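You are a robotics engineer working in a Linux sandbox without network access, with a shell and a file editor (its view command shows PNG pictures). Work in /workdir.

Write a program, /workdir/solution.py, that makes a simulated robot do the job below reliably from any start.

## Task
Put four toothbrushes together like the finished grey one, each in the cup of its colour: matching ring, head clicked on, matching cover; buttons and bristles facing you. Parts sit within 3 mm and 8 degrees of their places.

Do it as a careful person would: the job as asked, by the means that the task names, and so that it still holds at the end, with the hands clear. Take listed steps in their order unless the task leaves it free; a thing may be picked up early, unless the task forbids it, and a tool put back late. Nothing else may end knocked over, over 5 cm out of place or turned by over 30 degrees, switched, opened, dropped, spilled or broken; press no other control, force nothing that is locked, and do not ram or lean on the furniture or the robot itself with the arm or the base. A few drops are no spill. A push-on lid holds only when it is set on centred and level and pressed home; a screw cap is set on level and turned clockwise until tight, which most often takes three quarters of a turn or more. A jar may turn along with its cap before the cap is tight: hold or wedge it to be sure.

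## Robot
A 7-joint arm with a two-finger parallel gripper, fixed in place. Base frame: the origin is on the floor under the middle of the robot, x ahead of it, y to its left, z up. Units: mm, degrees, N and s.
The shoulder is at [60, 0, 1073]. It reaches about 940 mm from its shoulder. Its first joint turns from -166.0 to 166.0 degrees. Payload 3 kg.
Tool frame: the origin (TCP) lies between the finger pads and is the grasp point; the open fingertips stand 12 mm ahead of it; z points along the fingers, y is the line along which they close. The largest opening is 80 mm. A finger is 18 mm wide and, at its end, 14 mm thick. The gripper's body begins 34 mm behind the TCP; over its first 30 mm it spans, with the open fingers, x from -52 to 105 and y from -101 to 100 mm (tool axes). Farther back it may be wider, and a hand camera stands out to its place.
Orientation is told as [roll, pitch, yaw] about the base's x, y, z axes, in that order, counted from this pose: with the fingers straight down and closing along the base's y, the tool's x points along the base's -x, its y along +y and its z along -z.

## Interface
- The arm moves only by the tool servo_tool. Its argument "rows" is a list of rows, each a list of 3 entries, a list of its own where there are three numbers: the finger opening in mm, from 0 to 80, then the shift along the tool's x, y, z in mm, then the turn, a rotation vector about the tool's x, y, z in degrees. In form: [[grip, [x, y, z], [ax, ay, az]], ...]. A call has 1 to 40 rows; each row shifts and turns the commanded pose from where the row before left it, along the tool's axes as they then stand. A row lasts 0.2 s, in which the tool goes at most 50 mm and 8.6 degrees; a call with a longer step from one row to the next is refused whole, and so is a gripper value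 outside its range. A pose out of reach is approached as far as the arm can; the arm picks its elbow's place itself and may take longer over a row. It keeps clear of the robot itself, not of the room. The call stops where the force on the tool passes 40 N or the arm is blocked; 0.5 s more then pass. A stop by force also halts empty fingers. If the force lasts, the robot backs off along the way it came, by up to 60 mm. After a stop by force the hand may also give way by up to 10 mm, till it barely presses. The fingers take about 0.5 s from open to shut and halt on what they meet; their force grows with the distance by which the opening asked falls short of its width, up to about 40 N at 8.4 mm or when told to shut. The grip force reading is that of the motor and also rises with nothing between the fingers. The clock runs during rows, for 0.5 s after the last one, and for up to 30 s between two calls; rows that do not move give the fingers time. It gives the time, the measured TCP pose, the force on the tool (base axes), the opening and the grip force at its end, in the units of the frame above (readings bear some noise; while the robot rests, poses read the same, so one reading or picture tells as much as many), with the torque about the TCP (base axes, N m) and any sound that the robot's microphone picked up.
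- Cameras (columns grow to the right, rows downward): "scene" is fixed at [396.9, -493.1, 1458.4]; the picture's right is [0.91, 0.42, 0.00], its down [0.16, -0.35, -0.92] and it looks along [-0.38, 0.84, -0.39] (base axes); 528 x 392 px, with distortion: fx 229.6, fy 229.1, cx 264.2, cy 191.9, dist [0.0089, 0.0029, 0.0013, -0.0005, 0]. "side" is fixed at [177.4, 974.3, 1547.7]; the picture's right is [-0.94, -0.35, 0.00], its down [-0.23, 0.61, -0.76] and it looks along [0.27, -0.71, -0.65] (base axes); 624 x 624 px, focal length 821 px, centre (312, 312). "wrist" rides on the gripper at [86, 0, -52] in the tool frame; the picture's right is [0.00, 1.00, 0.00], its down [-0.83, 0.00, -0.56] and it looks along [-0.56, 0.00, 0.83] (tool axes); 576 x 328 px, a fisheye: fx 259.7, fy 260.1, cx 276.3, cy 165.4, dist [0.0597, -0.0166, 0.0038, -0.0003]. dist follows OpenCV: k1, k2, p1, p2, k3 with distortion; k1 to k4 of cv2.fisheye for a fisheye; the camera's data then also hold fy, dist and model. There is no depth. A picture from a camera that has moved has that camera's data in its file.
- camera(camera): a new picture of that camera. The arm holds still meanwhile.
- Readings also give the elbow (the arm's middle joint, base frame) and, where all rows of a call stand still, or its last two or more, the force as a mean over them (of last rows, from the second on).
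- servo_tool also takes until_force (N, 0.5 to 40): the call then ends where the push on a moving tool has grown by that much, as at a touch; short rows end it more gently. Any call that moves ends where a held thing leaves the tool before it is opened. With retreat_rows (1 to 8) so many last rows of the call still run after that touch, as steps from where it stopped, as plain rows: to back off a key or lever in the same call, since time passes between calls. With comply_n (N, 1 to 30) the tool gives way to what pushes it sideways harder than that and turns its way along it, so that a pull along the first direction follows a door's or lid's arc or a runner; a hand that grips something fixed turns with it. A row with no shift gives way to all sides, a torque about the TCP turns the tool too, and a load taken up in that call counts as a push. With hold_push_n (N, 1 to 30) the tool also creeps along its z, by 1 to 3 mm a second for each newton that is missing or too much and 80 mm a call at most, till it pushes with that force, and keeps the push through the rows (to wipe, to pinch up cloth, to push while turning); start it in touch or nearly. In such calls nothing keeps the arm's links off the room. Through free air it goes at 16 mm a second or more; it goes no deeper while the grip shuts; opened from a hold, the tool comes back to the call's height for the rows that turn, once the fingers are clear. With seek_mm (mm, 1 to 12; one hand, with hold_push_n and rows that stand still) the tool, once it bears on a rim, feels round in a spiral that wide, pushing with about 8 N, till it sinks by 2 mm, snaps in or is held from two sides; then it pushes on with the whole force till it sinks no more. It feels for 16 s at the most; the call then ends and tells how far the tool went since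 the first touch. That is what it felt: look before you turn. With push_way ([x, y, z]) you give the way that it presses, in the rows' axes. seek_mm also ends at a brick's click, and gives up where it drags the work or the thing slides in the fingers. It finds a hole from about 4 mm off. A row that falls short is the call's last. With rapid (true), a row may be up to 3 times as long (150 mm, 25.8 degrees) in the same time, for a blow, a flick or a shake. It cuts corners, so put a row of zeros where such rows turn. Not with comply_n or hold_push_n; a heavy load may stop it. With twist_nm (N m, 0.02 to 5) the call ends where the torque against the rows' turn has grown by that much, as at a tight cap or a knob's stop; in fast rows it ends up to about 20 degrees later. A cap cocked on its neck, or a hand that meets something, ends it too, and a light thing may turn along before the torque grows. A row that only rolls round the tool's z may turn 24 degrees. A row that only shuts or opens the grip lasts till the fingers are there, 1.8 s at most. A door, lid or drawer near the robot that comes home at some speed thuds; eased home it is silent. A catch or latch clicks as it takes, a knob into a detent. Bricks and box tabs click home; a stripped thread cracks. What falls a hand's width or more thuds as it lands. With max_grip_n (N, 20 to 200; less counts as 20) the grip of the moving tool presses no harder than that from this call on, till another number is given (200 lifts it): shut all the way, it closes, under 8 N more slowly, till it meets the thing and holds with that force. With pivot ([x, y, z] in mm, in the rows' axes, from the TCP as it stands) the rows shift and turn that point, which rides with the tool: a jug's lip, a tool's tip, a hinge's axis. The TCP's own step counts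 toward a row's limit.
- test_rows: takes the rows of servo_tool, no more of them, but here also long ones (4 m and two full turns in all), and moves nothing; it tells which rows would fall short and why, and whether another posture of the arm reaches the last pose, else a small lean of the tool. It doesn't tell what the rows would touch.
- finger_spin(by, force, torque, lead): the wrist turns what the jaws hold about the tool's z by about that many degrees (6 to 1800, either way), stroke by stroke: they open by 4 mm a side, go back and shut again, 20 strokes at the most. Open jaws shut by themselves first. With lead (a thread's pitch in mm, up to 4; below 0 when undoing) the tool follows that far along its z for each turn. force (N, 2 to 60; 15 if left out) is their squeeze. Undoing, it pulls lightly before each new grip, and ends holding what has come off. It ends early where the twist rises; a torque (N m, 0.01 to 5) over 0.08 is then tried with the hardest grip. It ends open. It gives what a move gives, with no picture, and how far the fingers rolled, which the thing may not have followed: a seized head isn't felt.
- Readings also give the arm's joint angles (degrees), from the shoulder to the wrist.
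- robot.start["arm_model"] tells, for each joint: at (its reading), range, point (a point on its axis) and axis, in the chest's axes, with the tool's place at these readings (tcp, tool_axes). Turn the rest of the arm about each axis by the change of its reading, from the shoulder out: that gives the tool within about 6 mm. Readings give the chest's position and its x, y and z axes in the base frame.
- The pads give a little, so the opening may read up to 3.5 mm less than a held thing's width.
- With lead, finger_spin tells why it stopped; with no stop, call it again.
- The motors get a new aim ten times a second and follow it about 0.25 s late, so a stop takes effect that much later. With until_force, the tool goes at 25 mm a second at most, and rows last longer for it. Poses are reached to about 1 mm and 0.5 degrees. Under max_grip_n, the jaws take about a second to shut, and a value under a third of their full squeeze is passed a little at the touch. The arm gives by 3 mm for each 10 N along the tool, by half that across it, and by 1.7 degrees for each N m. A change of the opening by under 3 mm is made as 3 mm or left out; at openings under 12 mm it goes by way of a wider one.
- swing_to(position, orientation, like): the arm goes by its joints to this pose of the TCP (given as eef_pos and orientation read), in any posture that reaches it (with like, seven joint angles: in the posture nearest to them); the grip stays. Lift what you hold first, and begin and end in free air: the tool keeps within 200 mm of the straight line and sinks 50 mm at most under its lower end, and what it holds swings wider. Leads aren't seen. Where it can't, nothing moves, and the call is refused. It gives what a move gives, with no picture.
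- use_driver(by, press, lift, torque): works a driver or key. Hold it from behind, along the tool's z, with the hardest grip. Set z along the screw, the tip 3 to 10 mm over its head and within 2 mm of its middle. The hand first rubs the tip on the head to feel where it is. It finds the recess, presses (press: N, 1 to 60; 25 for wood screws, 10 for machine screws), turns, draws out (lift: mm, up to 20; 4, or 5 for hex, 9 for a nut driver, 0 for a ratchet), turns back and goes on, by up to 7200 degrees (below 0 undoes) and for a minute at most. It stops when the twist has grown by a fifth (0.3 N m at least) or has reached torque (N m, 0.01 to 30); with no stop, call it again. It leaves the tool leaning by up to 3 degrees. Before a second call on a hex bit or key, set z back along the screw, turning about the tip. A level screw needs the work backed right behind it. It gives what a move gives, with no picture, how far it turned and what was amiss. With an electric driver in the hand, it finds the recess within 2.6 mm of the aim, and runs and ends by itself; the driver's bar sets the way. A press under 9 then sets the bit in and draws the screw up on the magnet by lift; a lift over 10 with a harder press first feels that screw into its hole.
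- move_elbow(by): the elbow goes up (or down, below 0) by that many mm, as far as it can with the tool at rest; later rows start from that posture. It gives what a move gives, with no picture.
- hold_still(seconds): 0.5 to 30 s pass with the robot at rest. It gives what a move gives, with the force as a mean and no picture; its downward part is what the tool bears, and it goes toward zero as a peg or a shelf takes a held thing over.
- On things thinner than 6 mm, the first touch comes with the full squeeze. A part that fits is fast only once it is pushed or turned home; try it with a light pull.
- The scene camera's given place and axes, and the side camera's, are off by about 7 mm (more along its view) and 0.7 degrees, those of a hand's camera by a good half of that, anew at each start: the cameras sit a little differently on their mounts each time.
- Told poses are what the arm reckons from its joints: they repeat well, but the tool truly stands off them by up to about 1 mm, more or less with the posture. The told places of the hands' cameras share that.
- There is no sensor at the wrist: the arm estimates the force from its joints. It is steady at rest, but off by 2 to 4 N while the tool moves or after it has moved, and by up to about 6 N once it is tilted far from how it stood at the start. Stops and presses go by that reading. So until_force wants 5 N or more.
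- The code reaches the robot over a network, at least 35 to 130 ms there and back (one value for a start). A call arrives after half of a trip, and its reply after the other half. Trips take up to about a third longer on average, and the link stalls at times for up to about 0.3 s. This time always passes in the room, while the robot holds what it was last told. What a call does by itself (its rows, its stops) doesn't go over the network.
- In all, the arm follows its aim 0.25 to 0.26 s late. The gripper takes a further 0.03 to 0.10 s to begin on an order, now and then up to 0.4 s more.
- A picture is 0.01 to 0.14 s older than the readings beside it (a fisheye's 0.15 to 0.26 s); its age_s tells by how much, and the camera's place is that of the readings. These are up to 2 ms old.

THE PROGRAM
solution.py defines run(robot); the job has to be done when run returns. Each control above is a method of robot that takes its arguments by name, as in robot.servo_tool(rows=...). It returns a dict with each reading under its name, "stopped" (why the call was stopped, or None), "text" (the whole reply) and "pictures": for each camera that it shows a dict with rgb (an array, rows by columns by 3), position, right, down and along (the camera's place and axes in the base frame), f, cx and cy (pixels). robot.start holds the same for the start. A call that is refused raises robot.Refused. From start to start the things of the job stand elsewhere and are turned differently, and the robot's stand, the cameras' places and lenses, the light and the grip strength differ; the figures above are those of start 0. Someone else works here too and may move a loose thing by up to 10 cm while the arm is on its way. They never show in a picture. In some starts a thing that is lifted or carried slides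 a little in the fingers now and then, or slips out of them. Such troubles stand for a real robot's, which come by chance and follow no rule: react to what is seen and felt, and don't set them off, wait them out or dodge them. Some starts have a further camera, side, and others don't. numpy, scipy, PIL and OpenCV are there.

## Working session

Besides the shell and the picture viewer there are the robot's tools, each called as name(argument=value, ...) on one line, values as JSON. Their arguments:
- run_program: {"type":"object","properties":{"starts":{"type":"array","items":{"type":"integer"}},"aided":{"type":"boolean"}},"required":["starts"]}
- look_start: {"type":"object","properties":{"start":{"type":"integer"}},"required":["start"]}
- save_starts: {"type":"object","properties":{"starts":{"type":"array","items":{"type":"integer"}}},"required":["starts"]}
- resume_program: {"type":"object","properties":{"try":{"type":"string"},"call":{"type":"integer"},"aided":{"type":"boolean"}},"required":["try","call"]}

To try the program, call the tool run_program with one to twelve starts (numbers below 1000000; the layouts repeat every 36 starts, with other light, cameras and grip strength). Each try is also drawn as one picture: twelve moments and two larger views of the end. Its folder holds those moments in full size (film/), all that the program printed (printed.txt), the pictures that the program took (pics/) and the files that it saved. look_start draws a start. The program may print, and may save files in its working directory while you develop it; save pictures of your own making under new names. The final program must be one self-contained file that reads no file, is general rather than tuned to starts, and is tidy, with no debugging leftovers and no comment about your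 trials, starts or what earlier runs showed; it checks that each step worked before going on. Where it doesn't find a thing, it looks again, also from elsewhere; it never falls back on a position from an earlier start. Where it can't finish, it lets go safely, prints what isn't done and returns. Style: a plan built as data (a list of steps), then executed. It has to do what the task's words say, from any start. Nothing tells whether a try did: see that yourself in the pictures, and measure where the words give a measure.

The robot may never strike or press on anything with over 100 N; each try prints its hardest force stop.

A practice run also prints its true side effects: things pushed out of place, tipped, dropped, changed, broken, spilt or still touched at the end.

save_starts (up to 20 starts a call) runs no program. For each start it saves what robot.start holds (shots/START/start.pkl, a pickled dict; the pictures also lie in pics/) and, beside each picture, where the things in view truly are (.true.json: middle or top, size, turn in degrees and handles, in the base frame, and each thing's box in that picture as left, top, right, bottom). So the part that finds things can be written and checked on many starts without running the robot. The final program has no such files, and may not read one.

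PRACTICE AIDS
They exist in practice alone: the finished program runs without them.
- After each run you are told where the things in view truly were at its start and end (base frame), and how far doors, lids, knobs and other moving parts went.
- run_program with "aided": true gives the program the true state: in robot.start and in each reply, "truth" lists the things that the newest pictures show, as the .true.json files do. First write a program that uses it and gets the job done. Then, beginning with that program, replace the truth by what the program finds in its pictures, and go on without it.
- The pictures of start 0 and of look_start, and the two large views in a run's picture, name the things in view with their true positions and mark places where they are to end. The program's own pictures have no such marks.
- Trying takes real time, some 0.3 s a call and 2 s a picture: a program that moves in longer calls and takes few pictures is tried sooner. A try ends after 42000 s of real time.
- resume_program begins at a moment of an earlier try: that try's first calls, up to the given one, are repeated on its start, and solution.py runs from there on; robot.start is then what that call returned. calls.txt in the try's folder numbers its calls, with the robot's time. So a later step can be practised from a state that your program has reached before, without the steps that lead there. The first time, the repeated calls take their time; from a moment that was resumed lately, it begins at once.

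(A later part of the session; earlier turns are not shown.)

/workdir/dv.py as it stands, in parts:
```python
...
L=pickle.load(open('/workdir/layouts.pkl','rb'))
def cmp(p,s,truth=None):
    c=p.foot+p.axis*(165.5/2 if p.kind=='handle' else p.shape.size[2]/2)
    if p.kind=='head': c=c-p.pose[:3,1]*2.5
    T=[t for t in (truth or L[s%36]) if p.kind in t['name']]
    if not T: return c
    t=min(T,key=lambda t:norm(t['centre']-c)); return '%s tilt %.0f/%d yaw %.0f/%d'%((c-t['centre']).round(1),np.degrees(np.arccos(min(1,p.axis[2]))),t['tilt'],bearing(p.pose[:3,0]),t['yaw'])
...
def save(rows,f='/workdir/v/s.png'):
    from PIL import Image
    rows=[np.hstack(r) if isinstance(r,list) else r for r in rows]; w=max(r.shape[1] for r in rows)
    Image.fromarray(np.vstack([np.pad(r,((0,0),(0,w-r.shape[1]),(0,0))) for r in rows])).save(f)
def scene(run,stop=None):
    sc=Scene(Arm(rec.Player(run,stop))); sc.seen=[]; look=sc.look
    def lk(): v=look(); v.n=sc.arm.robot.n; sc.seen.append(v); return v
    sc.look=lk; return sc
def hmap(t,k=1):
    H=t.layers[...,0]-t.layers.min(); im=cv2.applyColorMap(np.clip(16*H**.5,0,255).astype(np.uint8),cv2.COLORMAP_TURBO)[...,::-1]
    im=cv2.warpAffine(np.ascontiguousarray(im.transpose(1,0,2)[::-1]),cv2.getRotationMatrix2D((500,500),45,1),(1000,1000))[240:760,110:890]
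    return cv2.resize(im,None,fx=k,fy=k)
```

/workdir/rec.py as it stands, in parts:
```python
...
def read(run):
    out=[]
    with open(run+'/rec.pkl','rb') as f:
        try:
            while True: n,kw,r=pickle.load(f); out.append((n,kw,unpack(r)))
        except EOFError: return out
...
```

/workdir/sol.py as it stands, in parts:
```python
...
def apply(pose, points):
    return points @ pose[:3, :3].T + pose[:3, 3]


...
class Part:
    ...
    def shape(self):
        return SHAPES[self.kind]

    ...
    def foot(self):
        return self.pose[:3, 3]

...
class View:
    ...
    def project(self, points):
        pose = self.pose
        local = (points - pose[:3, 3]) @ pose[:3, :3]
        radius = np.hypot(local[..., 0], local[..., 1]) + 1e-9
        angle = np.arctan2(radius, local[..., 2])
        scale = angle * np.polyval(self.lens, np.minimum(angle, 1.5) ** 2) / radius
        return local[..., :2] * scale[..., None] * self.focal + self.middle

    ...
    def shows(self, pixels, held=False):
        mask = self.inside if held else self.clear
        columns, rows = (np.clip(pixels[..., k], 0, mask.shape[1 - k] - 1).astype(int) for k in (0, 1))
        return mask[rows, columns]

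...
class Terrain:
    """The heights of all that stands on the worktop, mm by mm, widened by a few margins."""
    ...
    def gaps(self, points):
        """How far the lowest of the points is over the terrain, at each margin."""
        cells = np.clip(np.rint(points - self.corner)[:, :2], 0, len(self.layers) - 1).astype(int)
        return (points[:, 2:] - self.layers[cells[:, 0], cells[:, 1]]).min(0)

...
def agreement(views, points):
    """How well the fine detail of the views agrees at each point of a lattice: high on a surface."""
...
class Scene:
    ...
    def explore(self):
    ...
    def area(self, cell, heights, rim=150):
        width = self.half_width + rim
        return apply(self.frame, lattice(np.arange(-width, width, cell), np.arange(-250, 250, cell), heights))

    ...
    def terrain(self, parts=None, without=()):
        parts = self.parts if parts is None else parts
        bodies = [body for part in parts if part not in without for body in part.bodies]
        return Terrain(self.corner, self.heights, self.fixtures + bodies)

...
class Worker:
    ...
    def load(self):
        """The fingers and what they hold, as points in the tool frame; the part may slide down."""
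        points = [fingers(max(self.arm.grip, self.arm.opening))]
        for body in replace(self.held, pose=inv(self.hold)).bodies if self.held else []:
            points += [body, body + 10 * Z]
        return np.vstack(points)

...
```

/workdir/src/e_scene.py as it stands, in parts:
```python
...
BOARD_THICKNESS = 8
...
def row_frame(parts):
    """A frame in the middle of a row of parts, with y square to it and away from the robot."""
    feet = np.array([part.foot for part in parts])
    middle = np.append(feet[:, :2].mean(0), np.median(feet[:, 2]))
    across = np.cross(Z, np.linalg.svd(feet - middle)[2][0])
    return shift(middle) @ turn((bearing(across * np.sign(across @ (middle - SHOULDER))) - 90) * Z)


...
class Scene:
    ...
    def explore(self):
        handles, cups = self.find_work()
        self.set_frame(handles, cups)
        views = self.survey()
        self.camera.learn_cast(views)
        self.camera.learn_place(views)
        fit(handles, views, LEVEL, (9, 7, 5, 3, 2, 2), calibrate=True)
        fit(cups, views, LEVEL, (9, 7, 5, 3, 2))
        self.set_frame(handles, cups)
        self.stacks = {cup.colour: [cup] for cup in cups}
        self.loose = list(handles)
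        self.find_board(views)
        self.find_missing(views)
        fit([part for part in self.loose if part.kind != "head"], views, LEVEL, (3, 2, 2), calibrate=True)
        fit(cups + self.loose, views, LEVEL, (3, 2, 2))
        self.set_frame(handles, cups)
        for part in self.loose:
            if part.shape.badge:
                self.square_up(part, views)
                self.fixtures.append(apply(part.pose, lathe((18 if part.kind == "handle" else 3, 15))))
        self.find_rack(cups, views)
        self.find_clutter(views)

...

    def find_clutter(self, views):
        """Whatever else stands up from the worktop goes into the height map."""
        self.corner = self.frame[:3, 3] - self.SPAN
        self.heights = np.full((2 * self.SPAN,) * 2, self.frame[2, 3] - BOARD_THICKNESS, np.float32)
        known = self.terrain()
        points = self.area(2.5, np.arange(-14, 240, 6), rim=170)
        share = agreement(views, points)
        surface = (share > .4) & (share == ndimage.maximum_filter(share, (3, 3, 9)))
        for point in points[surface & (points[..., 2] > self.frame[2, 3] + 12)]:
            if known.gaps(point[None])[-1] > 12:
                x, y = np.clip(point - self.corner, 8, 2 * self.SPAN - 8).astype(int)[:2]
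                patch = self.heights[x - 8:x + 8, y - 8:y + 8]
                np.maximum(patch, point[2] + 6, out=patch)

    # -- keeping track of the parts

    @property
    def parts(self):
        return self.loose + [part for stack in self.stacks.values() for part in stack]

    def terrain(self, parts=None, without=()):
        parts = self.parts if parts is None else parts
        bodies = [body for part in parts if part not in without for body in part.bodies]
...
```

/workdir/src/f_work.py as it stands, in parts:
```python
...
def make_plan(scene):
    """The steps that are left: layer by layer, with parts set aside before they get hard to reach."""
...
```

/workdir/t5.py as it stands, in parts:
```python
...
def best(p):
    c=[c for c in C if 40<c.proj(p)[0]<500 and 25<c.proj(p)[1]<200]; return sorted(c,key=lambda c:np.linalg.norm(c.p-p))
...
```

```bash
cd /workdir && cat src/f_work.py; cat dv.py rec.py devsolution.py build.py
```

```text
# ---------------------------------------------------------------- the skills

HOVER = 50  # the hand pauses this far above a grasp or a seat
TOUCH = 6


class Worker:
    """Carries out the steps of a plan."""

    def __init__(self, robot):
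        self.arm = Arm(robot)
        self.scene = Scene(self.arm)
        self.held = self.hold = None  # the part in the fingers, and the tool's pose in its frame

    # -- getting about

    def load(self):
        """The fingers and what they hold, as points in the tool frame; the part may slide down."""
        points = [fingers(max(self.arm.grip, self.arm.opening))]
        for body in replace(self.held, pose=inv(self.hold)).bodies if self.held else []:
            points += [body, body + 10 * Z]
        return np.vstack(points)

    def travel(self, goal):
        self.arm.move(*self.scene.terrain().route(self.arm.pose, goal, self.load()))

    def in_sight(self, part, tool, terrain):
        lens = (tool @ self.scene.camera.mount)[:3, 3]
        return terrain.gaps(np.linspace(part.centre, lens, 60)[8:])[3] > 0

    def look_at(self, part, yaws):
        """A close picture of a part, from whichever of the yaws gives the best view."""
        terrain, around = self.scene.terrain(), self.scene.terrain(without=self.scene.stack_of(part))
        options = []
        for yaw in yaws:
            tool = tool_pose(part.centre + HOVER * Z, yaw)
            for _ in range(3):
                tool = within_reach(tool)
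                tool[2, 3] = max(tool[2, 3], terrain.safe_height(tool, self.load()))
            options.append((norm(tool[:3, 3] - part.centre) + 300 * (not self.in_sight(part, tool, around))
                            + 3 * abs(wrap(tool_terms(tool)[1] - yaw)), tool))
        self.travel(min(options, key=lambda option: option[0])[1])
        return self.scene.look()

    # -- picking up

    def choose(self, part, goals, terrain):
        for move in moves(part, goals, terrain)[:20]:
            stops = [shift(height * Z) @ pose @ move.hold for pose in (part.pose, move.goal)
                     for height in (HOVER, 0, HOVER)]
            if self.arm.can_reach(*stops):
                return move
        raise Setback("there is no room to grasp it")

    def fetch(self, part, goals, stack=()):
        """Look at a part closely and lift it in a grasp that suits one of the goals; gives that goal."""
        terrain = self.scene.terrain(without=[part, *stack])
        move = self.choose(part, goals, terrain)
        self.arm.grip = move.width + 2 * GAP
        if part.upright:
            sides = [tool_terms(part.pose @ move.hold)[1] + np.array([70, -70, 110, -110])]
        else:
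            sides = [bearing(part.axis) + angle + np.array([0, 25, -25]) for angle in (0, 180)]
        views = [self.look_at(part, yaws) for yaws in sides]
        for _ in range(3):
            grasp = part.pose @ move.hold
            self.travel(shift(HOVER * Z) @ grasp)
            views.append(self.scene.look())
            settle(part, views)
            clear = [view for view in views if self.in_sight(part, view.tool, terrain)] or views
            if rate(part, clear[-1:]) < FOUND / 2:
                raise Setback("it is not where it was")
            change = inv(grasp) @ part.pose @ move.hold
            if norm(change[:3, 3]) < 4 and norm(rotvec_of(change)) < 8:
                break
            move = self.choose(part, goals, terrain)
        else:
            raise Setback("its pose stays unclear")
        self.arm.grip = move.width + 2 * GAP
        self.pinch(part, move)
        self.arm.rise(HOVER)
        return move.goal

    def pinch(self, part, move):
        grasp = part.pose @ move.hold
        for height in (25, 0, 0):
            short = self.arm.lower(shift(height * Z) @ grasp, TOUCH) + height
            if short < 3:
                break
        else:
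            raise Setback("something is in the way of the fingers")
        self.arm.set_grip(0)
        if not -4 < self.arm.opening - move.width < 3:
            raise Setback(f"the fingers closed to {self.arm.opening:.0f} mm")
        # Closing centres the part between the pads and squares it to them.
        slip = (inv(grasp) @ self.arm.pose)[:3, 3] * (1, 0, 1)
        self.held, self.hold = part, move.hold @ shift(slip)
        self.scene.loose.remove(part)

    def check_hold(self, view):
        """See how the part sits in the fingers now; it may have slid down or swung."""
        if self.arm.opening < 4:
            raise Setback("it slipped out of the fingers")
        if self.held.kind == "head":
            return
        expected = view.tool @ inv(self.hold)
        axes = turn(tilt_between(view.tool[:3, 2], -Z)) @ view.tool
        trials = [replace(self.held, pose=shift(-slide * Z) @ expected) for slide in (0, 4, 8, 12)]
        for trial in trials:
            fit([trial], [view], (.1, .1, 2, .05, 1, .05), (8, 5, 3, 2, 2), axes, held=True)
        seen = max(trials, key=lambda trial: trial.match)
        print("   hold", round(seen.match, 2), (inv(view.tool) @ seen.pose)[:3, 3].round(1) - inv(self.hold)[:3, 3].round(1), rotvec_of(inv(view.tool) @ seen.pose @ self.hold).round(1))
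        if seen.match > FOUND / 2 and norm(seen.foot - expected[:3, 3]) > 1.2:
            self.hold = inv(seen.pose) @ view.tool

    # -- putting down

    def release(self):
        part, self.held = self.held, None
        self.arm.set_grip(self.arm.opening + 2 * GAP)
        self.arm.rise(HOVER)
        return part

    def slide_on(self, seat):
        """Lower the held part onto its seat; where it lands on the rim, feel around for the way in."""
        entry, home = self.held.shape.entry, seat @ self.hold
        around = [radius * heading(angle) for radius in (2, 4) for angle in range(0, 360, 120 // radius)]
        self.arm.lower(shift((entry + 6) * Z) @ home, TOUCH)
        for offset in [0 * X] + around:
            for _ in range(2):
                short = self.arm.lower(shift(offset - 8 * Z) @ home, TOUCH + 2) - 8
                print("   short", round(short, 1), offset.round(1), (self.arm.pose - home)[:2, 3].round(1), self.arm.reading["ft_force"])
                if short < (entry / 2 if self.held.kind == "head" else 3):
                    return
            self.arm.move(shift(offset + (short + 4) * Z) @ home, step=4)
        raise Setback("it does not go on")

    def click(self):
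        for force in (20, 28, 34):
            self.arm.lower(shift(-28 * Z) @ self.arm.pose, force)
            print("   push", force, self.arm.pose[2, 3], self.arm.reading.get("heard"))
            if self.arm.reading.get("heard"):
                return
        raise Setback("it does not click")

    # -- the steps

    def fit_on(self, part, colour):
        stack = self.scene.stacks[colour]
        seat = self.fetch(part, seats(part, stack[-1]), stack)
        self.travel(shift(HOVER * Z) @ seat @ self.hold)
        view = self.scene.look()
        self.check_hold(view)
        if len(stack) > 1:
            seat = shift(self.scene.track(stack, view)) @ seat
        self.slide_on(seat)
        if part.kind == "head":
            self.click()
        part.pose = moved_to(seat, (self.arm.pose @ inv(self.hold))[:3, 3]) if part.kind == "handle" else part.seat_on(stack[-1])
        stack.append(self.release())
        views = [self.scene.look()]
        if part.kind == "handle":
            views.append(self.look_at(part, tool_terms(self.arm.pose)[1] + np.array([80, -80])))
            before = part.foot
            fit([part], views, LEVEL)
            print("   stands", (part.foot - before).round(1), (part.foot - stack[0].foot).round(1))
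        print("   seen", round(rate(part, views), 2))

    def set_aside(self, part, _):
        spot = self.fetch(part, self.scene.resting_poses(part))
        self.put_down(spot)

    def put_down(self, spot):
        self.travel(shift(HOVER * Z) @ spot @ self.hold)
        self.check_hold(self.scene.look())
        self.arm.lower(shift(-8 * Z) @ spot @ self.hold, TOUCH)
        self.held.pose = spot
        self.scene.loose.append(self.release())


# ---------------------------------------------------------------- the plan

Step = namedtuple("Step", "action part colour")
EASY = 16  # a move that costs more is worth avoiding


def make_plan(scene):
    """The steps that are left: layer by layer, with parts set aside before they get hard to reach."""
    loose, stacks = list(scene.loose), {colour: list(stack) for colour, stack in scene.stacks.items()}
    steps, worlds, extra = [], [], []
    for (layer, kind), (colour, stack) in itertools.product(enumerate(KINDS), stacks.items()):
        choice = [part for part in loose if part.kind == kind and part.colour in (colour, "white")]
        if len(stack) != layer or not choice:
            continue
        part = min(choice, key=lambda part: norm(part.foot - stack[0].foot))
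        worlds.append(loose + sum(stacks.values(), []))
        direct = least_cost(moves(part, seats(part, stack[-1]), scene.terrain(worlds[-1], [part, *stack])))
        if direct > EASY and kind in RESTING:
            sooner = [least_cost(picks(part, scene.terrain(world, [part]))) for world in worlds]
            print(part, round(direct, 1), np.round(sooner))
            if min(sooner) + EASY < direct:
                extra.append((np.argmin(sooner), Step("set aside", part, None)))
        steps.append(Step("fit", part, colour))
        print(round(direct), end=" ")
        loose.remove(part)
        stack.append(replace(part, pose=part.seat_on(stack[-1])))
    for place, step in sorted(extra, key=lambda item: -item[0]):
        steps.insert(place, step)
    return steps


ACTIONS = {"fit": Worker.fit_on, "set aside": Worker.set_aside}


def run(robot):
    worker = Worker(robot)
    worker.scene.explore()
    for step in make_plan(worker.scene):
        print(step.action, step.part, robot.n)
        ACTIONS[step.action](worker, step.part, step.colour)
"""dev helpers on recordings"""
import build,sys,time,pickle,glob,rec
from sol import *
import sol
np.set_printoptions(suppress=True,linewidth=200,precision=2,legacy='1.25')
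L=pickle.load(open('/workdir/layouts.pkl','rb'))
def cmp(p,s,truth=None):
    c=p.foot+p.axis*(165.5/2 if p.kind=='handle' else p.shape.size[2]/2)
    if p.kind=='head': c=c-p.pose[:3,1]*2.5
    T=[t for t in (truth or L[s%36]) if p.kind in t['name']]
    if not T: return c
    t=min(T,key=lambda t:norm(t['centre']-c)); return '%s tilt %.0f/%d yaw %.0f/%d'%((c-t['centre']).round(1),np.degrees(np.arccos(min(1,p.axis[2]))),t['tilt'],bearing(p.pose[:3,0]),t['yaw'])
def overlay(v,p,size=50,k=6,held=False,reach=2):
    c=v.project(p.centre); o=c-size/2
    im=cv2.warpAffine(v.rgb,np.array([[k,0,-o[0]*k],[0,k,-o[1]*k]],float),(int(size*k),int(size*k)),flags=cv2.INTER_CUBIC)
    for piece in p.shape.pieces:
        P,q,n=v.outline(apply(p.pose,piece)); e,ok=v.edges(q,n,p.colour,reach); w=held|((P-p.foot)@p.axis>p.shape.hidden)
        for a,b,f,ww in zip(q,q+e[:,None]*n,ok,w):
            cv2.circle(im,((a-o)*k).astype(int),1,(255,255,255) if ww else (0,0,0),-1)
            if f and ww: cv2.circle(im,((b-o)*k).astype(int),1,(255,0,0),-1)
    return im
def save(rows,f='/workdir/v/s.png'):
    from PIL import Image
    rows=[np.hstack(r) if isinstance(r,list) else r for r in rows]; w=max(r.shape[1] for r in rows)
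    Image.fromarray(np.vstack([np.pad(r,((0,0),(0,w-r.shape[1]),(0,0))) for r in rows])).save(f)
def scene(run,stop=None):
    sc=Scene(Arm(rec.Player(run,stop))); sc.seen=[]; look=sc.look
    def lk(): v=look(); v.n=sc.arm.robot.n; sc.seen.append(v); return v
    sc.look=lk; return sc
def hmap(t,k=1):
    H=t.layers[...,0]-t.layers.min(); im=cv2.applyColorMap(np.clip(16*H**.5,0,255).astype(np.uint8),cv2.COLORMAP_TURBO)[...,::-1]
    im=cv2.warpAffine(np.ascontiguousarray(im.transpose(1,0,2)[::-1]),cv2.getRotationMatrix2D((500,500),45,1),(1000,1000))[240:760,110:890]
    return cv2.resize(im,None,fx=k,fy=k)
"""dev only: record a try's replies, or play them back offline"""
import pickle,cv2,numpy as np,copy
def pack(r):
    r=dict(r); r['pictures']={k:dict(v,rgb=cv2.imencode('.png',np.ascontiguousarray(v['rgb']))[1]) for k,v in r.get('pictures',{}).items() if k=='wrist'}; return r
def unpack(r):
    for v in r['pictures'].values(): v['rgb']=cv2.imdecode(v['rgb'],1)
    return r
class Recorder:
    def __init__(s,robot):
        s.robot=robot; s.start=robot.start; s.Refused=robot.Refused; s.f=open('rec.pkl','wb'); s.n=0; s.put('start',{},robot.start)
    def put(s,name,kw,r): pickle.dump((name,kw,pack(r)),s.f); s.f.flush()
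    def __getattr__(s,name):
        def call(**kw):
            r=getattr(s.robot,name)(**kw); s.n+=1; s.put(name,kw,r); s.last=r; return r
        return call
def read(run):
    out=[]
    with open(run+'/rec.pkl','rb') as f:
        try:
            while True: n,kw,r=pickle.load(f); out.append((n,kw,unpack(r)))
        except EOFError: return out
class End(BaseException): pass
class Player:
    class Refused(Exception): pass
    def __init__(s,run,stop=None): s.calls=read(run)[:stop]; s.start=s.calls[0][2]; s.n=0
    def __getattr__(s,name):
        if name.startswith('__'): raise AttributeError(name)
        def call(**kw):
            s.n+=1
            if s.n>=len(s.calls) or s.calls[s.n][0]!=name: raise End(f'call {s.n} {name}')
            s.last=s.calls[s.n][2]; return s.last
        return call
import sys; sys.path.insert(0,'/workdir')
import sol,rec,traceback,numpy
def run(robot):
    sys.stdout=open('log.txt','w',buffering=1); numpy.set_printoptions(suppress=True,linewidth=200,legacy='1.25')
    try: sol.run(rec.Recorder(robot))
    except Exception: print(traceback.format_exc())
import glob
open('/workdir/sol.py','w').write(''.join(open(f).read() for f in sorted(glob.glob('/workdir/src/*.py'))).rstrip()+'\n')
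```

```bash
cd /workdir && cat > t7.py <<'E'
from dv import *
sc=scene('runs/011_start3'); t=time.time(); sc.explore(); print(time.time()-t)
for p in sc.parts: print(p,round(p.match,2),cmp(p,3), p.foot.round(1))
print(sc.frame, sc.board)
save([hmap(sc.terrain(),1.5)])
pickle.dump((sc.loose,sc.stacks,sc.frame,sc.half_width,sc.corner,sc.heights,sc.board,sc.fixtures),open('sc3.pkl','wb'))
E
python t7.py; cat runs/011_start3/log.txt
```

```text
36.23266673088074
yellow handle 0.76 [ 0.5 -0.3  1.3] tilt 0/0 yaw -45/-45 [404.5 586.7 868.6]
pink handle 0.7 [0.3 0.2 1. ] tilt 0/0 yaw -45/-45 [444.3 547.2 868.3]
teal handle 0.65 [-0.   0.   1.3] tilt 0/0 yaw -45/-45 [484.  508.  868.5]
blue handle 0.6 [0.7 0.6 1.3] tilt 0/0 yaw -45/-45 [523.7 468.6 868.6]
yellow cover 0.87 [ 0.7  0.2 -0.1] tilt 0/0 yaw 83/-98 [349.7 350.2 859.5]
pink cover 0.84 [ 1.1  0.1 -0.2] tilt 0/0 yaw 70/-110 [408.1 307.1 859.4]
teal cover 0.9 [ 0.5  0.5 -0.4] tilt 0/0 yaw 73/72 [306.5 385.5 859.2]
blue cover 0.7 [ 0.7  0.7 -0.5] tilt 0/0 yaw 160/160 [292.7 454.7 867.1]
yellow ring 0.77 [ 0.7  0.2 -0.1] tilt 0/0 yaw -0/101 [526.7 211.2 859.4]
pink ring 0.93 [1.1 0.3 0.6] tilt 0/0 yaw 0/60 [653.1 371.3 860.1]
teal ring 0.98 [ 0.9 -0.   0.3] tilt 0/0 yaw -86/-150 [401.9 421.  867.8]
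blue ring 0.99 [ 0.8  0.8 -0.5] tilt 0/0 yaw 0/-176 [258.8 500.8 859. ]
white head 0.53 [ 0.4 -0.6  0.7] tilt 0/0 yaw -45/-45 [487.1 431.2 868.7]
white head 0.49 [ 1.  -1.3  0.9] tilt 0/0 yaw -45/-45 [407.8 509.5 868.9]
white head 0.51 [ 0.6 -1.   1.5] tilt 0/0 yaw -45/-45 [447.4 469.8 869.5]
white head 0.35 [0.5 0.  0.1] tilt 0/0 yaw -45/-45 [368.3 549.8 868.1]
blue cup 0.66 [634.15 244.91 888.3 ] [634.2 244.9 875.3]
yellow cup 0.58 [598.82 280.29 888.3 ] [598.8 280.3 875.3]
pink cup 0.68 [563.49 315.67 888.3 ] [563.5 315.7 875.3]
teal cup 0.87 [528.15 351.04 888.3 ] [528.2 351.  875.3]
[[  0.71   0.7    0.   519.25]
 [ -0.7    0.71   0.   415.69]
 [  0.     0.     1.   868.54]
 [  0.     0.     0.     1.  ]] [[264.54 479.39 868.59]
 [419.44 326.   868.59]
 [550.31 458.16 868.59]
 [395.41 611.55 868.59]]
23 6 5 5 blue ring inf [inf inf inf inf inf]
Traceback (most recent call last):
  File "solution.py", line 5, in run
    try: sol.run(rec.Recorder(robot))
         ~~~~~~~^^^^^^^^^^^^^^^^^^^^^
  File "/workdir/sol.py", line 1248, in run
    for step in make_plan(worker.scene):
                ~~~~~~~~~^^^^^^^^^^^^^^
  File "/workdir/sol.py", line 1234, in make_plan
    print(round(direct), end=" ")
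          ~~~~~^^^^^^^^
OverflowError: cannot convert float infinity to integer
```

View /workdir/v/s.png

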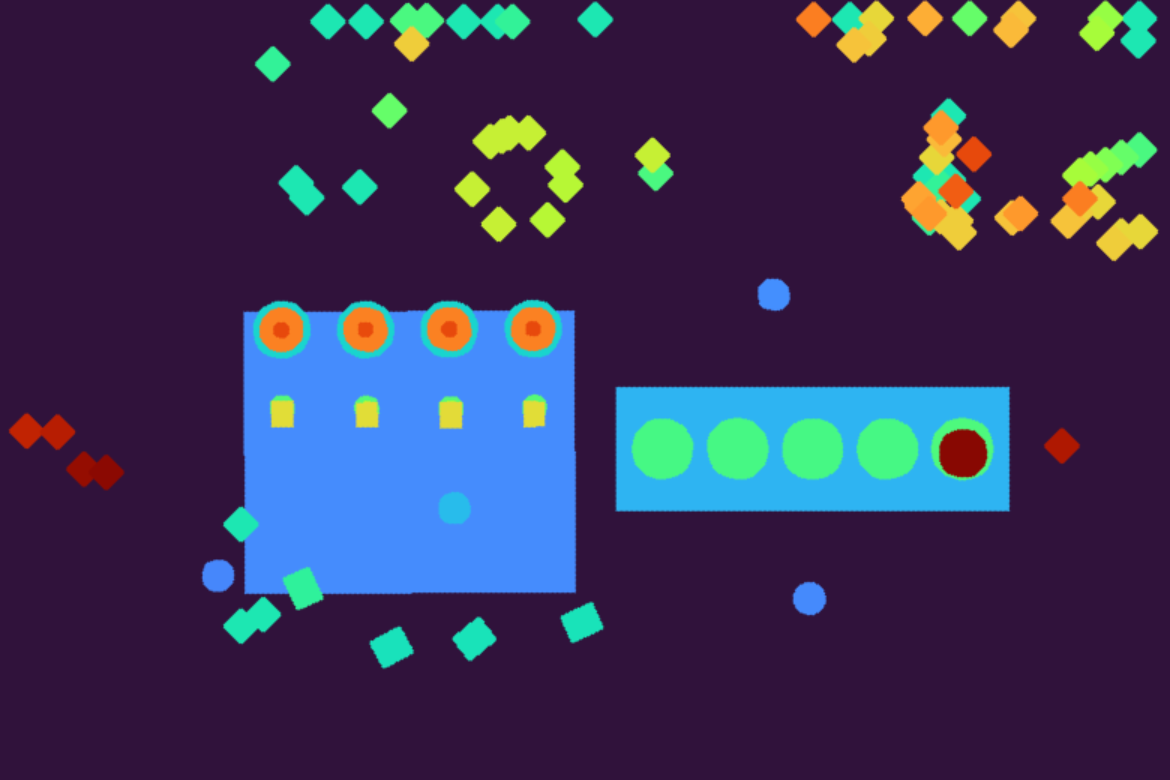

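```bash
cd /workdir && cat > t8.py <<'E'
from dv import *
sc=scene('runs/011_start3'); sc.explore()
views=sc.seen[-14:]
del sc.look; sc.arm=None
pickle.dump((sc,views),open('sc3.pkl','wb'))
save([[cv2.resize(v.rgb,None,fx=.75,fy=.75) for v in views[i:i+4]] for i in range(0,14,4)])
E
python t8.py
```

```text
(no output)
```

View /workdir/v/s.png

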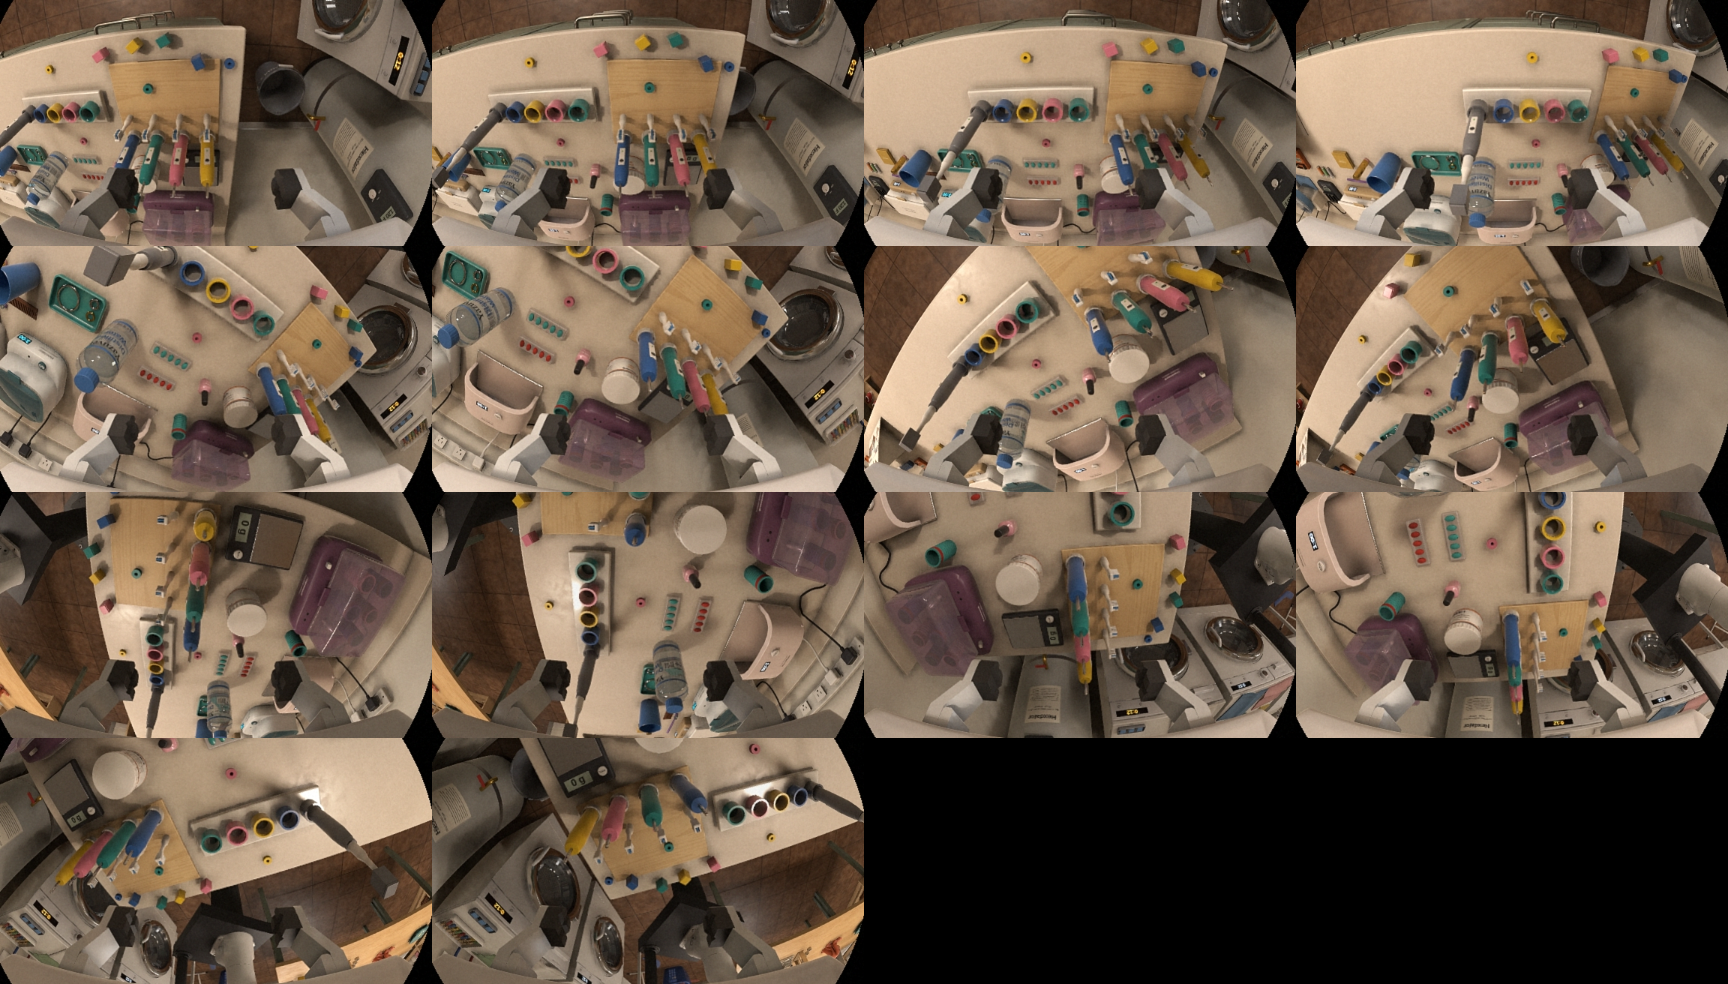

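```bash
cd /workdir && cat > t9.py <<'E'
from dv import *
sc,views=pickle.load(open('sc3.pkl','rb'))
t=time.time()
points = sc.area(2.5, np.arange(-14, 240, 6), rim=170)
share = agreement(views, points); print(time.time()-t)
cand=share>.2
P=points[cand]; S=share[cand]; print(len(P))
wins=np.zeros(len(P)); cnt=np.zeros(len(P))
for v in views:
    px=v.project(P); sh=v.shows(px); best=np.zeros(v.rgb.shape[:2],np.float32)
    c,r=px[sh].astype(int).T
    np.maximum.at(best,(r,c),S[sh]); best=ndimage.maximum_filter(best,5)
    wins[sh]+=S[sh]>=.9*best[r,c]; cnt+=sh
ims=[]
for thr,w in ((.3,3),(.25,4),(.3,4),(.2,5)):
    sel=(S>thr)&(wins>=w)&(P[:,2]>sc.frame[2,3]+12)
    H=np.full((1000,1000),860,np.float32)
    x,y=(P[sel]-sc.corner).astype(int).T[:2]; np.maximum.at(H,(x,y),P[sel,2]); H=ndimage.maximum_filter(H,3)
    ims.append(hmap(Terrain(sc.corner,H,[])))
save([ims[:2],ims[2:]])
E
python t9.py
```

```text
3.89182710647583
110510
```

View /workdir/v/s.png

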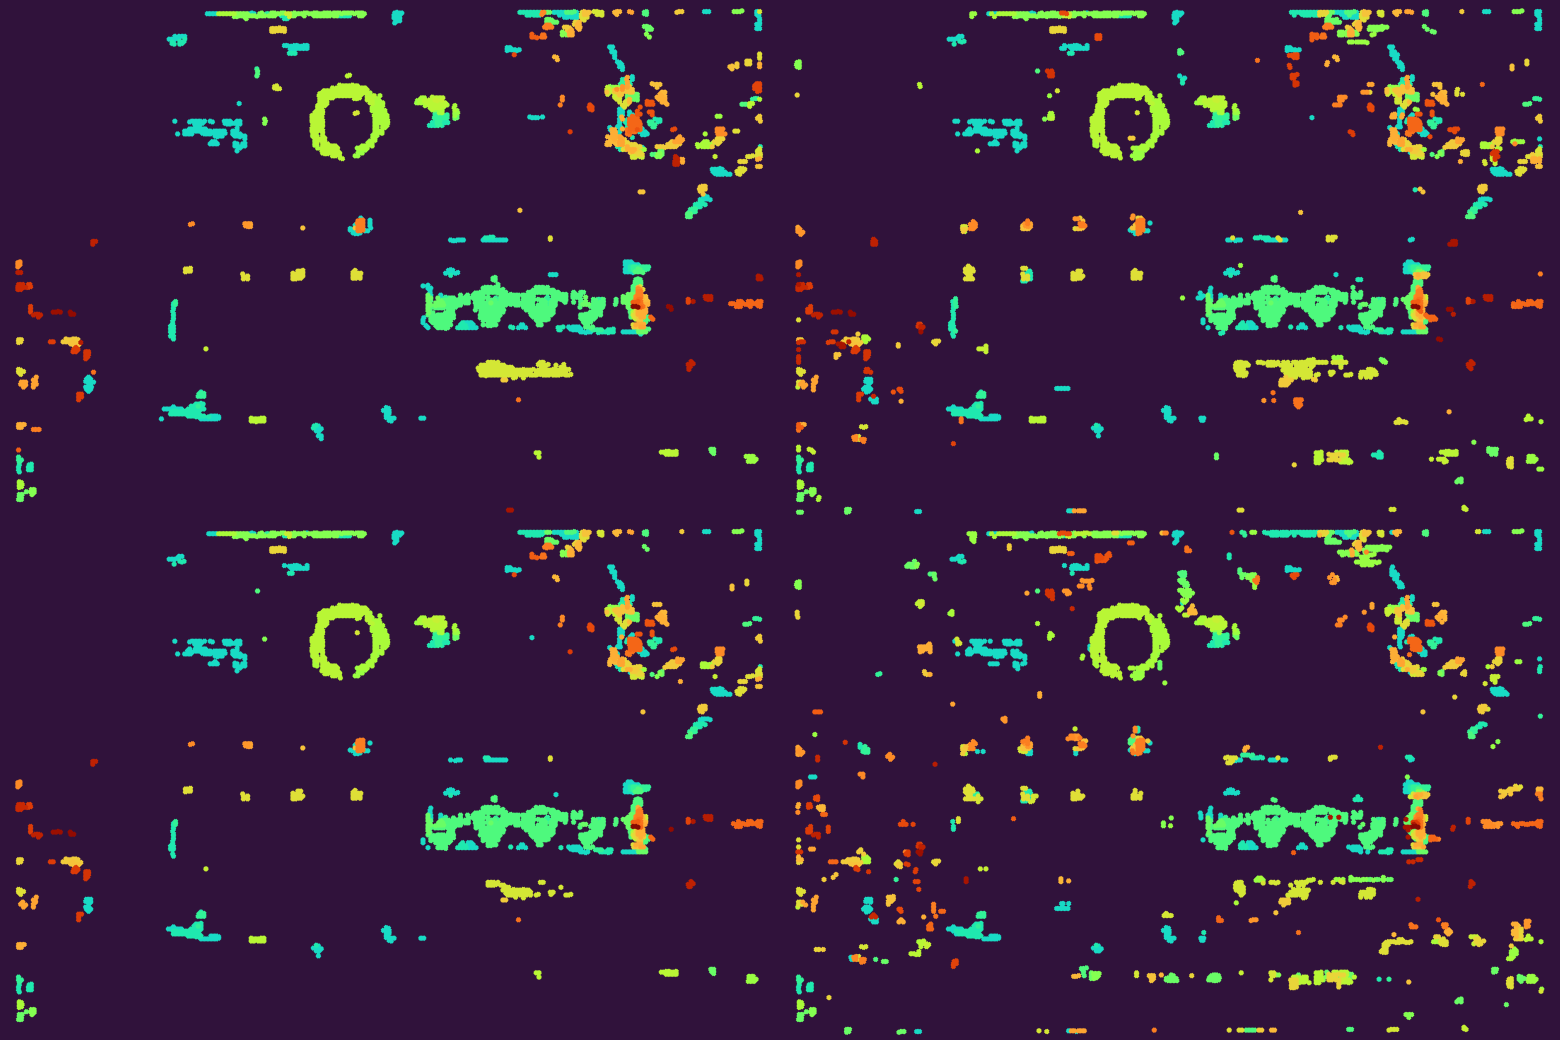

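```bash
cd /workdir && python - <<'E'
import re
s=open('src/e_scene.py').read()
old=s[s.index('    def find_clutter'):s.index('    # -- keeping track')]
new='''    def find_clutter(self, row, views):
        """Whatever stands on the worktop behind the row of handles goes into the height map."""
        self.corner = self.frame[:3, 3] - self.SPAN
        self.heights = np.full((2 * self.SPAN,) * 2, self.frame[2, 3] - BOARD_THICKNESS, np.float32)
        known = self.terrain()
        points = self.area(2.5, np.arange(-14, 240, 6), rim=170)
        points = points[:, apply(inv(row), points[0, :, 0])[:, 1] > 50]
        share = agreement(views, points)
        surface = (share > .38) & (share == ndimage.maximum_filter(share, (3, 3, 9)))
        for point in points[surface & (points[..., 2] > self.frame[2, 3] + 12)]:
            if known.gaps(point[None])[-1] > 12:
                cell = np.rint(point - self.corner).astype(int)[1::-1]
                np.maximum(self.heights, cv2.circle(np.zeros_like(self.heights), cell, 9, point[2] + 6, -1), out=self.heights)

'''
s=s.replace(old,new).replace('self.find_clutter(views)','self.find_clutter(row_frame(handles), views)')
open('src/e_scene.py','w').write(s)
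s=open('src/f_work.py').read()
s=s.replace('print(round(direct), end=" ")','print(round(direct, 0), end=" ")')
open('src/f_work.py','w').write(s)
E
cat > t9.py <<'E'
from dv import *
sc,views=pickle.load(open('sc3.pkl','rb'))
sc.find_clutter(row_frame(sc.loose[:4]),views)
pickle.dump((sc,views),open('sc3.pkl','wb'))
t=time.time()
for s in make_plan(sc): print(s.action,s.part,end='; ')
print(time.time()-t)
print(L[1][:30])
E
python t9.py | cut -c1-3000
```

```text
23.0 6.0 5.0 5.0 blue ring 17.2 [5. 5. 5. 5. 5.]
17.0 5.0 9.0 9.0 17.0 5.0 6.0 6.0 6.0 6.0 5.0 5.0 fit blue handle; fit yellow handle; fit pink handle; fit teal handle; fit blue ring; fit yellow ring; fit pink ring; fit teal ring; fit white head; fit white head; fit white head; fit white head; fit blue cover; fit yellow cover; fit pink cover; fit teal cover; 11.421976089477539
[{'name': 'toothbrush handle', 'centre': [467.0, 506.0, 950.0], 'size': [27.0, 27.0, 165.0], 'yaw': -45.0, 'tilt': 0, 'foot_top_z': [868.0, 1033.0], 'box': [226, 294, 245, 310]}, {'name': 'marker ring', 'centre': [299.0, 413.0, 864.0], 'size': [19.0, 19.0, 9.0], 'yaw': 89.0, 'tilt': 0, 'foot_top_z': [860.0, 869.0], 'box': [290, 246, 297, 254]}, {'name': 'bristle cover', 'centre': [304.0, 475.0, 882.0], 'size': [18.0, 21.0, 29.0], 'yaw': 122.0, 'tilt': 0, 'foot_top_z': [868.0, 897.0], 'box': [294, 267, 305, 278]}, {'name': 'toothbrush handle', 'centre': [428.0, 545.0, 950.0], 'size': [27.0, 27.0, 165.0], 'yaw': -45.0, 'tilt': 0, 'foot_top_z': [868.0, 1033.0], 'box': [249, 308, 263, 329]}, {'name': 'marker ring', 'centre': [517.0, 511.0, 864.0], 'size': [19.0, 19.0, 9.0], 'yaw': -134.0, 'tilt': 0, 'foot_top_z': [860.0, 869.0], 'box': [217, 302, 225, 311]}, {'name': 'bristle cover', 'centre': [267.0, 494.0, 882.0], 'size': [18.0, 21.0, 29.0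], 'yaw': 33.0, 'tilt': 0, 'foot_top_z': [868.0, 897.0], 'box': [308, 272, 321, 283]}, {'name': 'toothbrush handle', 'centre': [388.0, 585.0, 950.0], 'size': [27.0, 27.0, 165.0], 'yaw': -45.0, 'tilt': 0, 'foot_top_z': [868.0, 1033.0], 'box': [272, 323, 287, 349]}, {'name': 'marker ring', 'centre': [621.0, 366.0, 864.0], 'size': [19.0, 19.0, 9.0], 'yaw': 142.0, 'tilt': 0, 'foot_top_z': [860.0, 869.0], 'box': [175, 253, 183, 261]}, {'name': 'bristle cover', 'centre': [511.0, 409.0, 873.0], 'size': [18.0, 21.0, 29.0], 'yaw': -104.0, 'tilt': 92, 'foot_top_z': [860.0, 886.0], 'box': [212, 259, 225, 270]}, {'name': 'toothbrush handle', 'centre': [507.0, 466.0, 950.0], 'size': [27.0, 27.0, 165.0], 'yaw': -45.0, 'tilt': 0, 'foot_top_z': [868.0, 1033.0], 'box': [205, 278, 227, 293]}, {'name': 'marker ring', 'centre': [397.0, 429.0, 872.0], 'size': [19.0, 19.0, 9.0], 'yaw': -40.0, 'tilt': 0, 'foot_top_z': [868.0, 877.0], 'box': [258, 259, 264, 267]}, {'name': 'bristle cover', 'centre': [414.0, 301.0, 874.0], 'size': [18.0, 21.0, 29.0], 'yaw': 92.0, 'tilt': 0, 'foot_top_z': [860.0, 889.0], 'box': [243, 215, 251, 225]}, {'name': 'brush head', 'centre': [350.0, 546.0, 910.0], 'size': [14.0, 19.0, 84.0], 'yaw': -45.0, 'tilt': 0, 'foot_top_z': [868.0, 952.0], 'box': [285, 304, 297, 314]}, {'name': 'brush head', 'centre': [389.0, 507.0, 910.0], 'size': [14.0, 19.0, 84.0], 'yaw': -45.0, 'tilt': 0, 'foot_top_z': [868.0, 952.0], 'box': [267, 289, 275, 297]}, {'name': 'brush head', 'centre': [429.0, 467.0, 910.0], 'size': [14.0, 19.0, 84.0], 'yaw': -45.0, 'tilt': 0, 'foot_top_z': [868.0, 952.0], 'box': [247, 273, 254, 284]}, {'name': 'brush head', 'centre': [468.0, 427.0, 910.0], 'size': [14.0, 19.0, 84.0], 'yaw': -45.0, 'tilt': 0, 'foot_top_z': [868.0, 952.0], 'box': [228, 260, 237, 272]}]
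```

run_program(starts=[3], aided=true)

```text
start 3: the program ran to its end; ended at 264 s after 122 calls; force stops 0; side effects: tb ring blue is still touched; picture: runs/012_start3/film.png
truly, at the start (base frame, mm): toothbrush handle middle [484.0, 508.0, 950.0], turned -45.0 degrees; marker ring middle [401.0, 421.0, 872.0], turned -150.0 degrees; bristle cover middle [306.0, 385.0, 874.0], turned 72.0 degrees; toothbrush handle middle [444.0, 547.0, 950.0], turned -45.0 degrees; marker ring middle [652.0, 371.0, 864.0], turned 60.0 degrees; bristle cover middle [407.0, 307.0, 874.0], turned -110.0 degrees; toothbrush handle middle [404.0, 587.0, 950.0], turned -45.0 degrees; marker ring middle [526.0, 211.0, 864.0], turned 101.0 degrees; bristle cover middle [349.0, 350.0, 874.0], turned -98.0 degrees; toothbrush handle middle [523.0, 468.0, 950.0], turned -45.0 degrees; marker ring middle [258.0, 500.0, 864.0], turned -176.0 degrees; bristle cover middle [292.0, 454.0, 882.0], turned 160.0 degrees; brush head middle [366.0, 548.0, 910.0], turned -45.0 degrees; brush head middle [405.0, 509.0, 910.0], turned -45.0 degrees; brush head middle [445.0, 469.0, 910.0], turned -45.0 degrees; brush head middle [485.0, 430.0, 910.0], turned -45.0 degrees
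truly, at the end (base frame, mm): toothbrush handle middle [527.0, 350.0, 958.0], turned -45.0 degrees; marker ring middle [401.0, 419.0, 872.0], turned -150.0 degrees; bristle cover middle [306.0, 385.0, 874.0], turned 72.0 degrees; toothbrush handle middle [562.0, 315.0, 958.0], turned -45.0 degrees; marker ring middle [652.0, 371.0, 864.0], turned 60.0 degrees; bristle cover middle [407.0, 307.0, 874.0], turned -110.0 degrees; toothbrush handle middle [598.0, 279.0, 958.0], turned -45.0 degrees; marker ring middle [526.0, 211.0, 864.0], turned 101.0 degrees; bristle cover middle [349.0, 350.0, 874.0], turned -98.0 degrees; toothbrush handle middle [633.0, 244.0, 958.0], turned -45.0 degrees; marker ring middle [267.0, 494.0, 865.0], turned 170.0 degrees; bristle cover middle [301.0, 419.0, 869.0], turned 65.0 degrees; brush head middle [366.0, 545.0, 910.0], turned -45.0 degrees; brush head middle [406.0, 506.0, 910.0], turned -43.0 degrees; brush head middle [447.0, 467.0, 910.0], turned -43.0 degrees; brush head middle [487.0, 428.0, 910.0], turned -44.0 degrees
```

```bash
cd /workdir && cat runs/012_start3/log.txt
```

```text
20.0 6.0 5.0 5.0 blue ring 18.2 [5. 5. 5. 5. 5.]
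18.0 5.0 9.0 9.0 17.0 5.0 6.0 6.0 6.0 6.0 5.0 5.0 fit blue handle 39
   hold 0.36 [2.2 0.  8.2] [ 0.   0.6 -0. ]
   short -7.1 [0. 0. 0.] [ 0.5 -0.1] [1.2, 1.7, -1.0]
   stands [ 6.7 -0.9  1.9] [ 6.8 -0.8 -5.2]
   seen 0.24
fit yellow handle 57
   hold 0.54 [-1.2  0.1 -1. ] [-0. -1. -0.]
   short 2.3 [0. 0. 0.] [-0.1  0.1] [0.2, -0.3, 0.7]
   stands [-0.2 -0.3 -1.5] [-0.7 -0.8  0.8]
   seen 0.75
fit pink handle 75
   hold 0.62 [-0.3  0.1 -0.9] [-0.  -0.3 -0. ]
   short 0.7 [0. 0. 0.] [-0.4  0.5] [-1.0, 0.0, 0.3]
   stands [-0.3 -0.9 -0.5] [-1.4 -0.1  0.2]
   seen 0.78
fit teal handle 93
   hold 0.45 [-0.8  0.  -0.9] [ 0.  -0.7  0. ]
   short 0.8 [0. 0. 0.] [-0.4  0.4] [-0.9, 0.5, 0.5]
   stands [-0.5 -0.6 -0.1] [-0.7  0.   0.6]
   seen 0.62
fit blue ring 111
Traceback (most recent call last):
  File "solution.py", line 5, in run
    try: sol.run(rec.Recorder(robot))
         ~~~~~~~^^^^^^^^^^^^^^^^^^^^^
  File "/workdir/sol.py", line 1250, in run
    ACTIONS[step.action](worker, step.part, step.colour)
    ~~~~~~~~~~~~~~~~~~~~^^^^^^^^^^^^^^^^^^^^^^^^^^^^^^^^
  File "/workdir/sol.py", line 1180, in fit_on
    seat = self.fetch(part, seats(part, stack[-1]), stack)
  File "/workdir/sol.py", line 1110, in fetch
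    self.pinch(part, move)
    ~~~~~~~~~~^^^^^^^^^^^^
  File "/workdir/sol.py", line 1124, in pinch
    raise Setback(f"the fingers closed to {self.arm.opening:.0f} mm")
sol.Setback: the fingers closed to 0 mm
```

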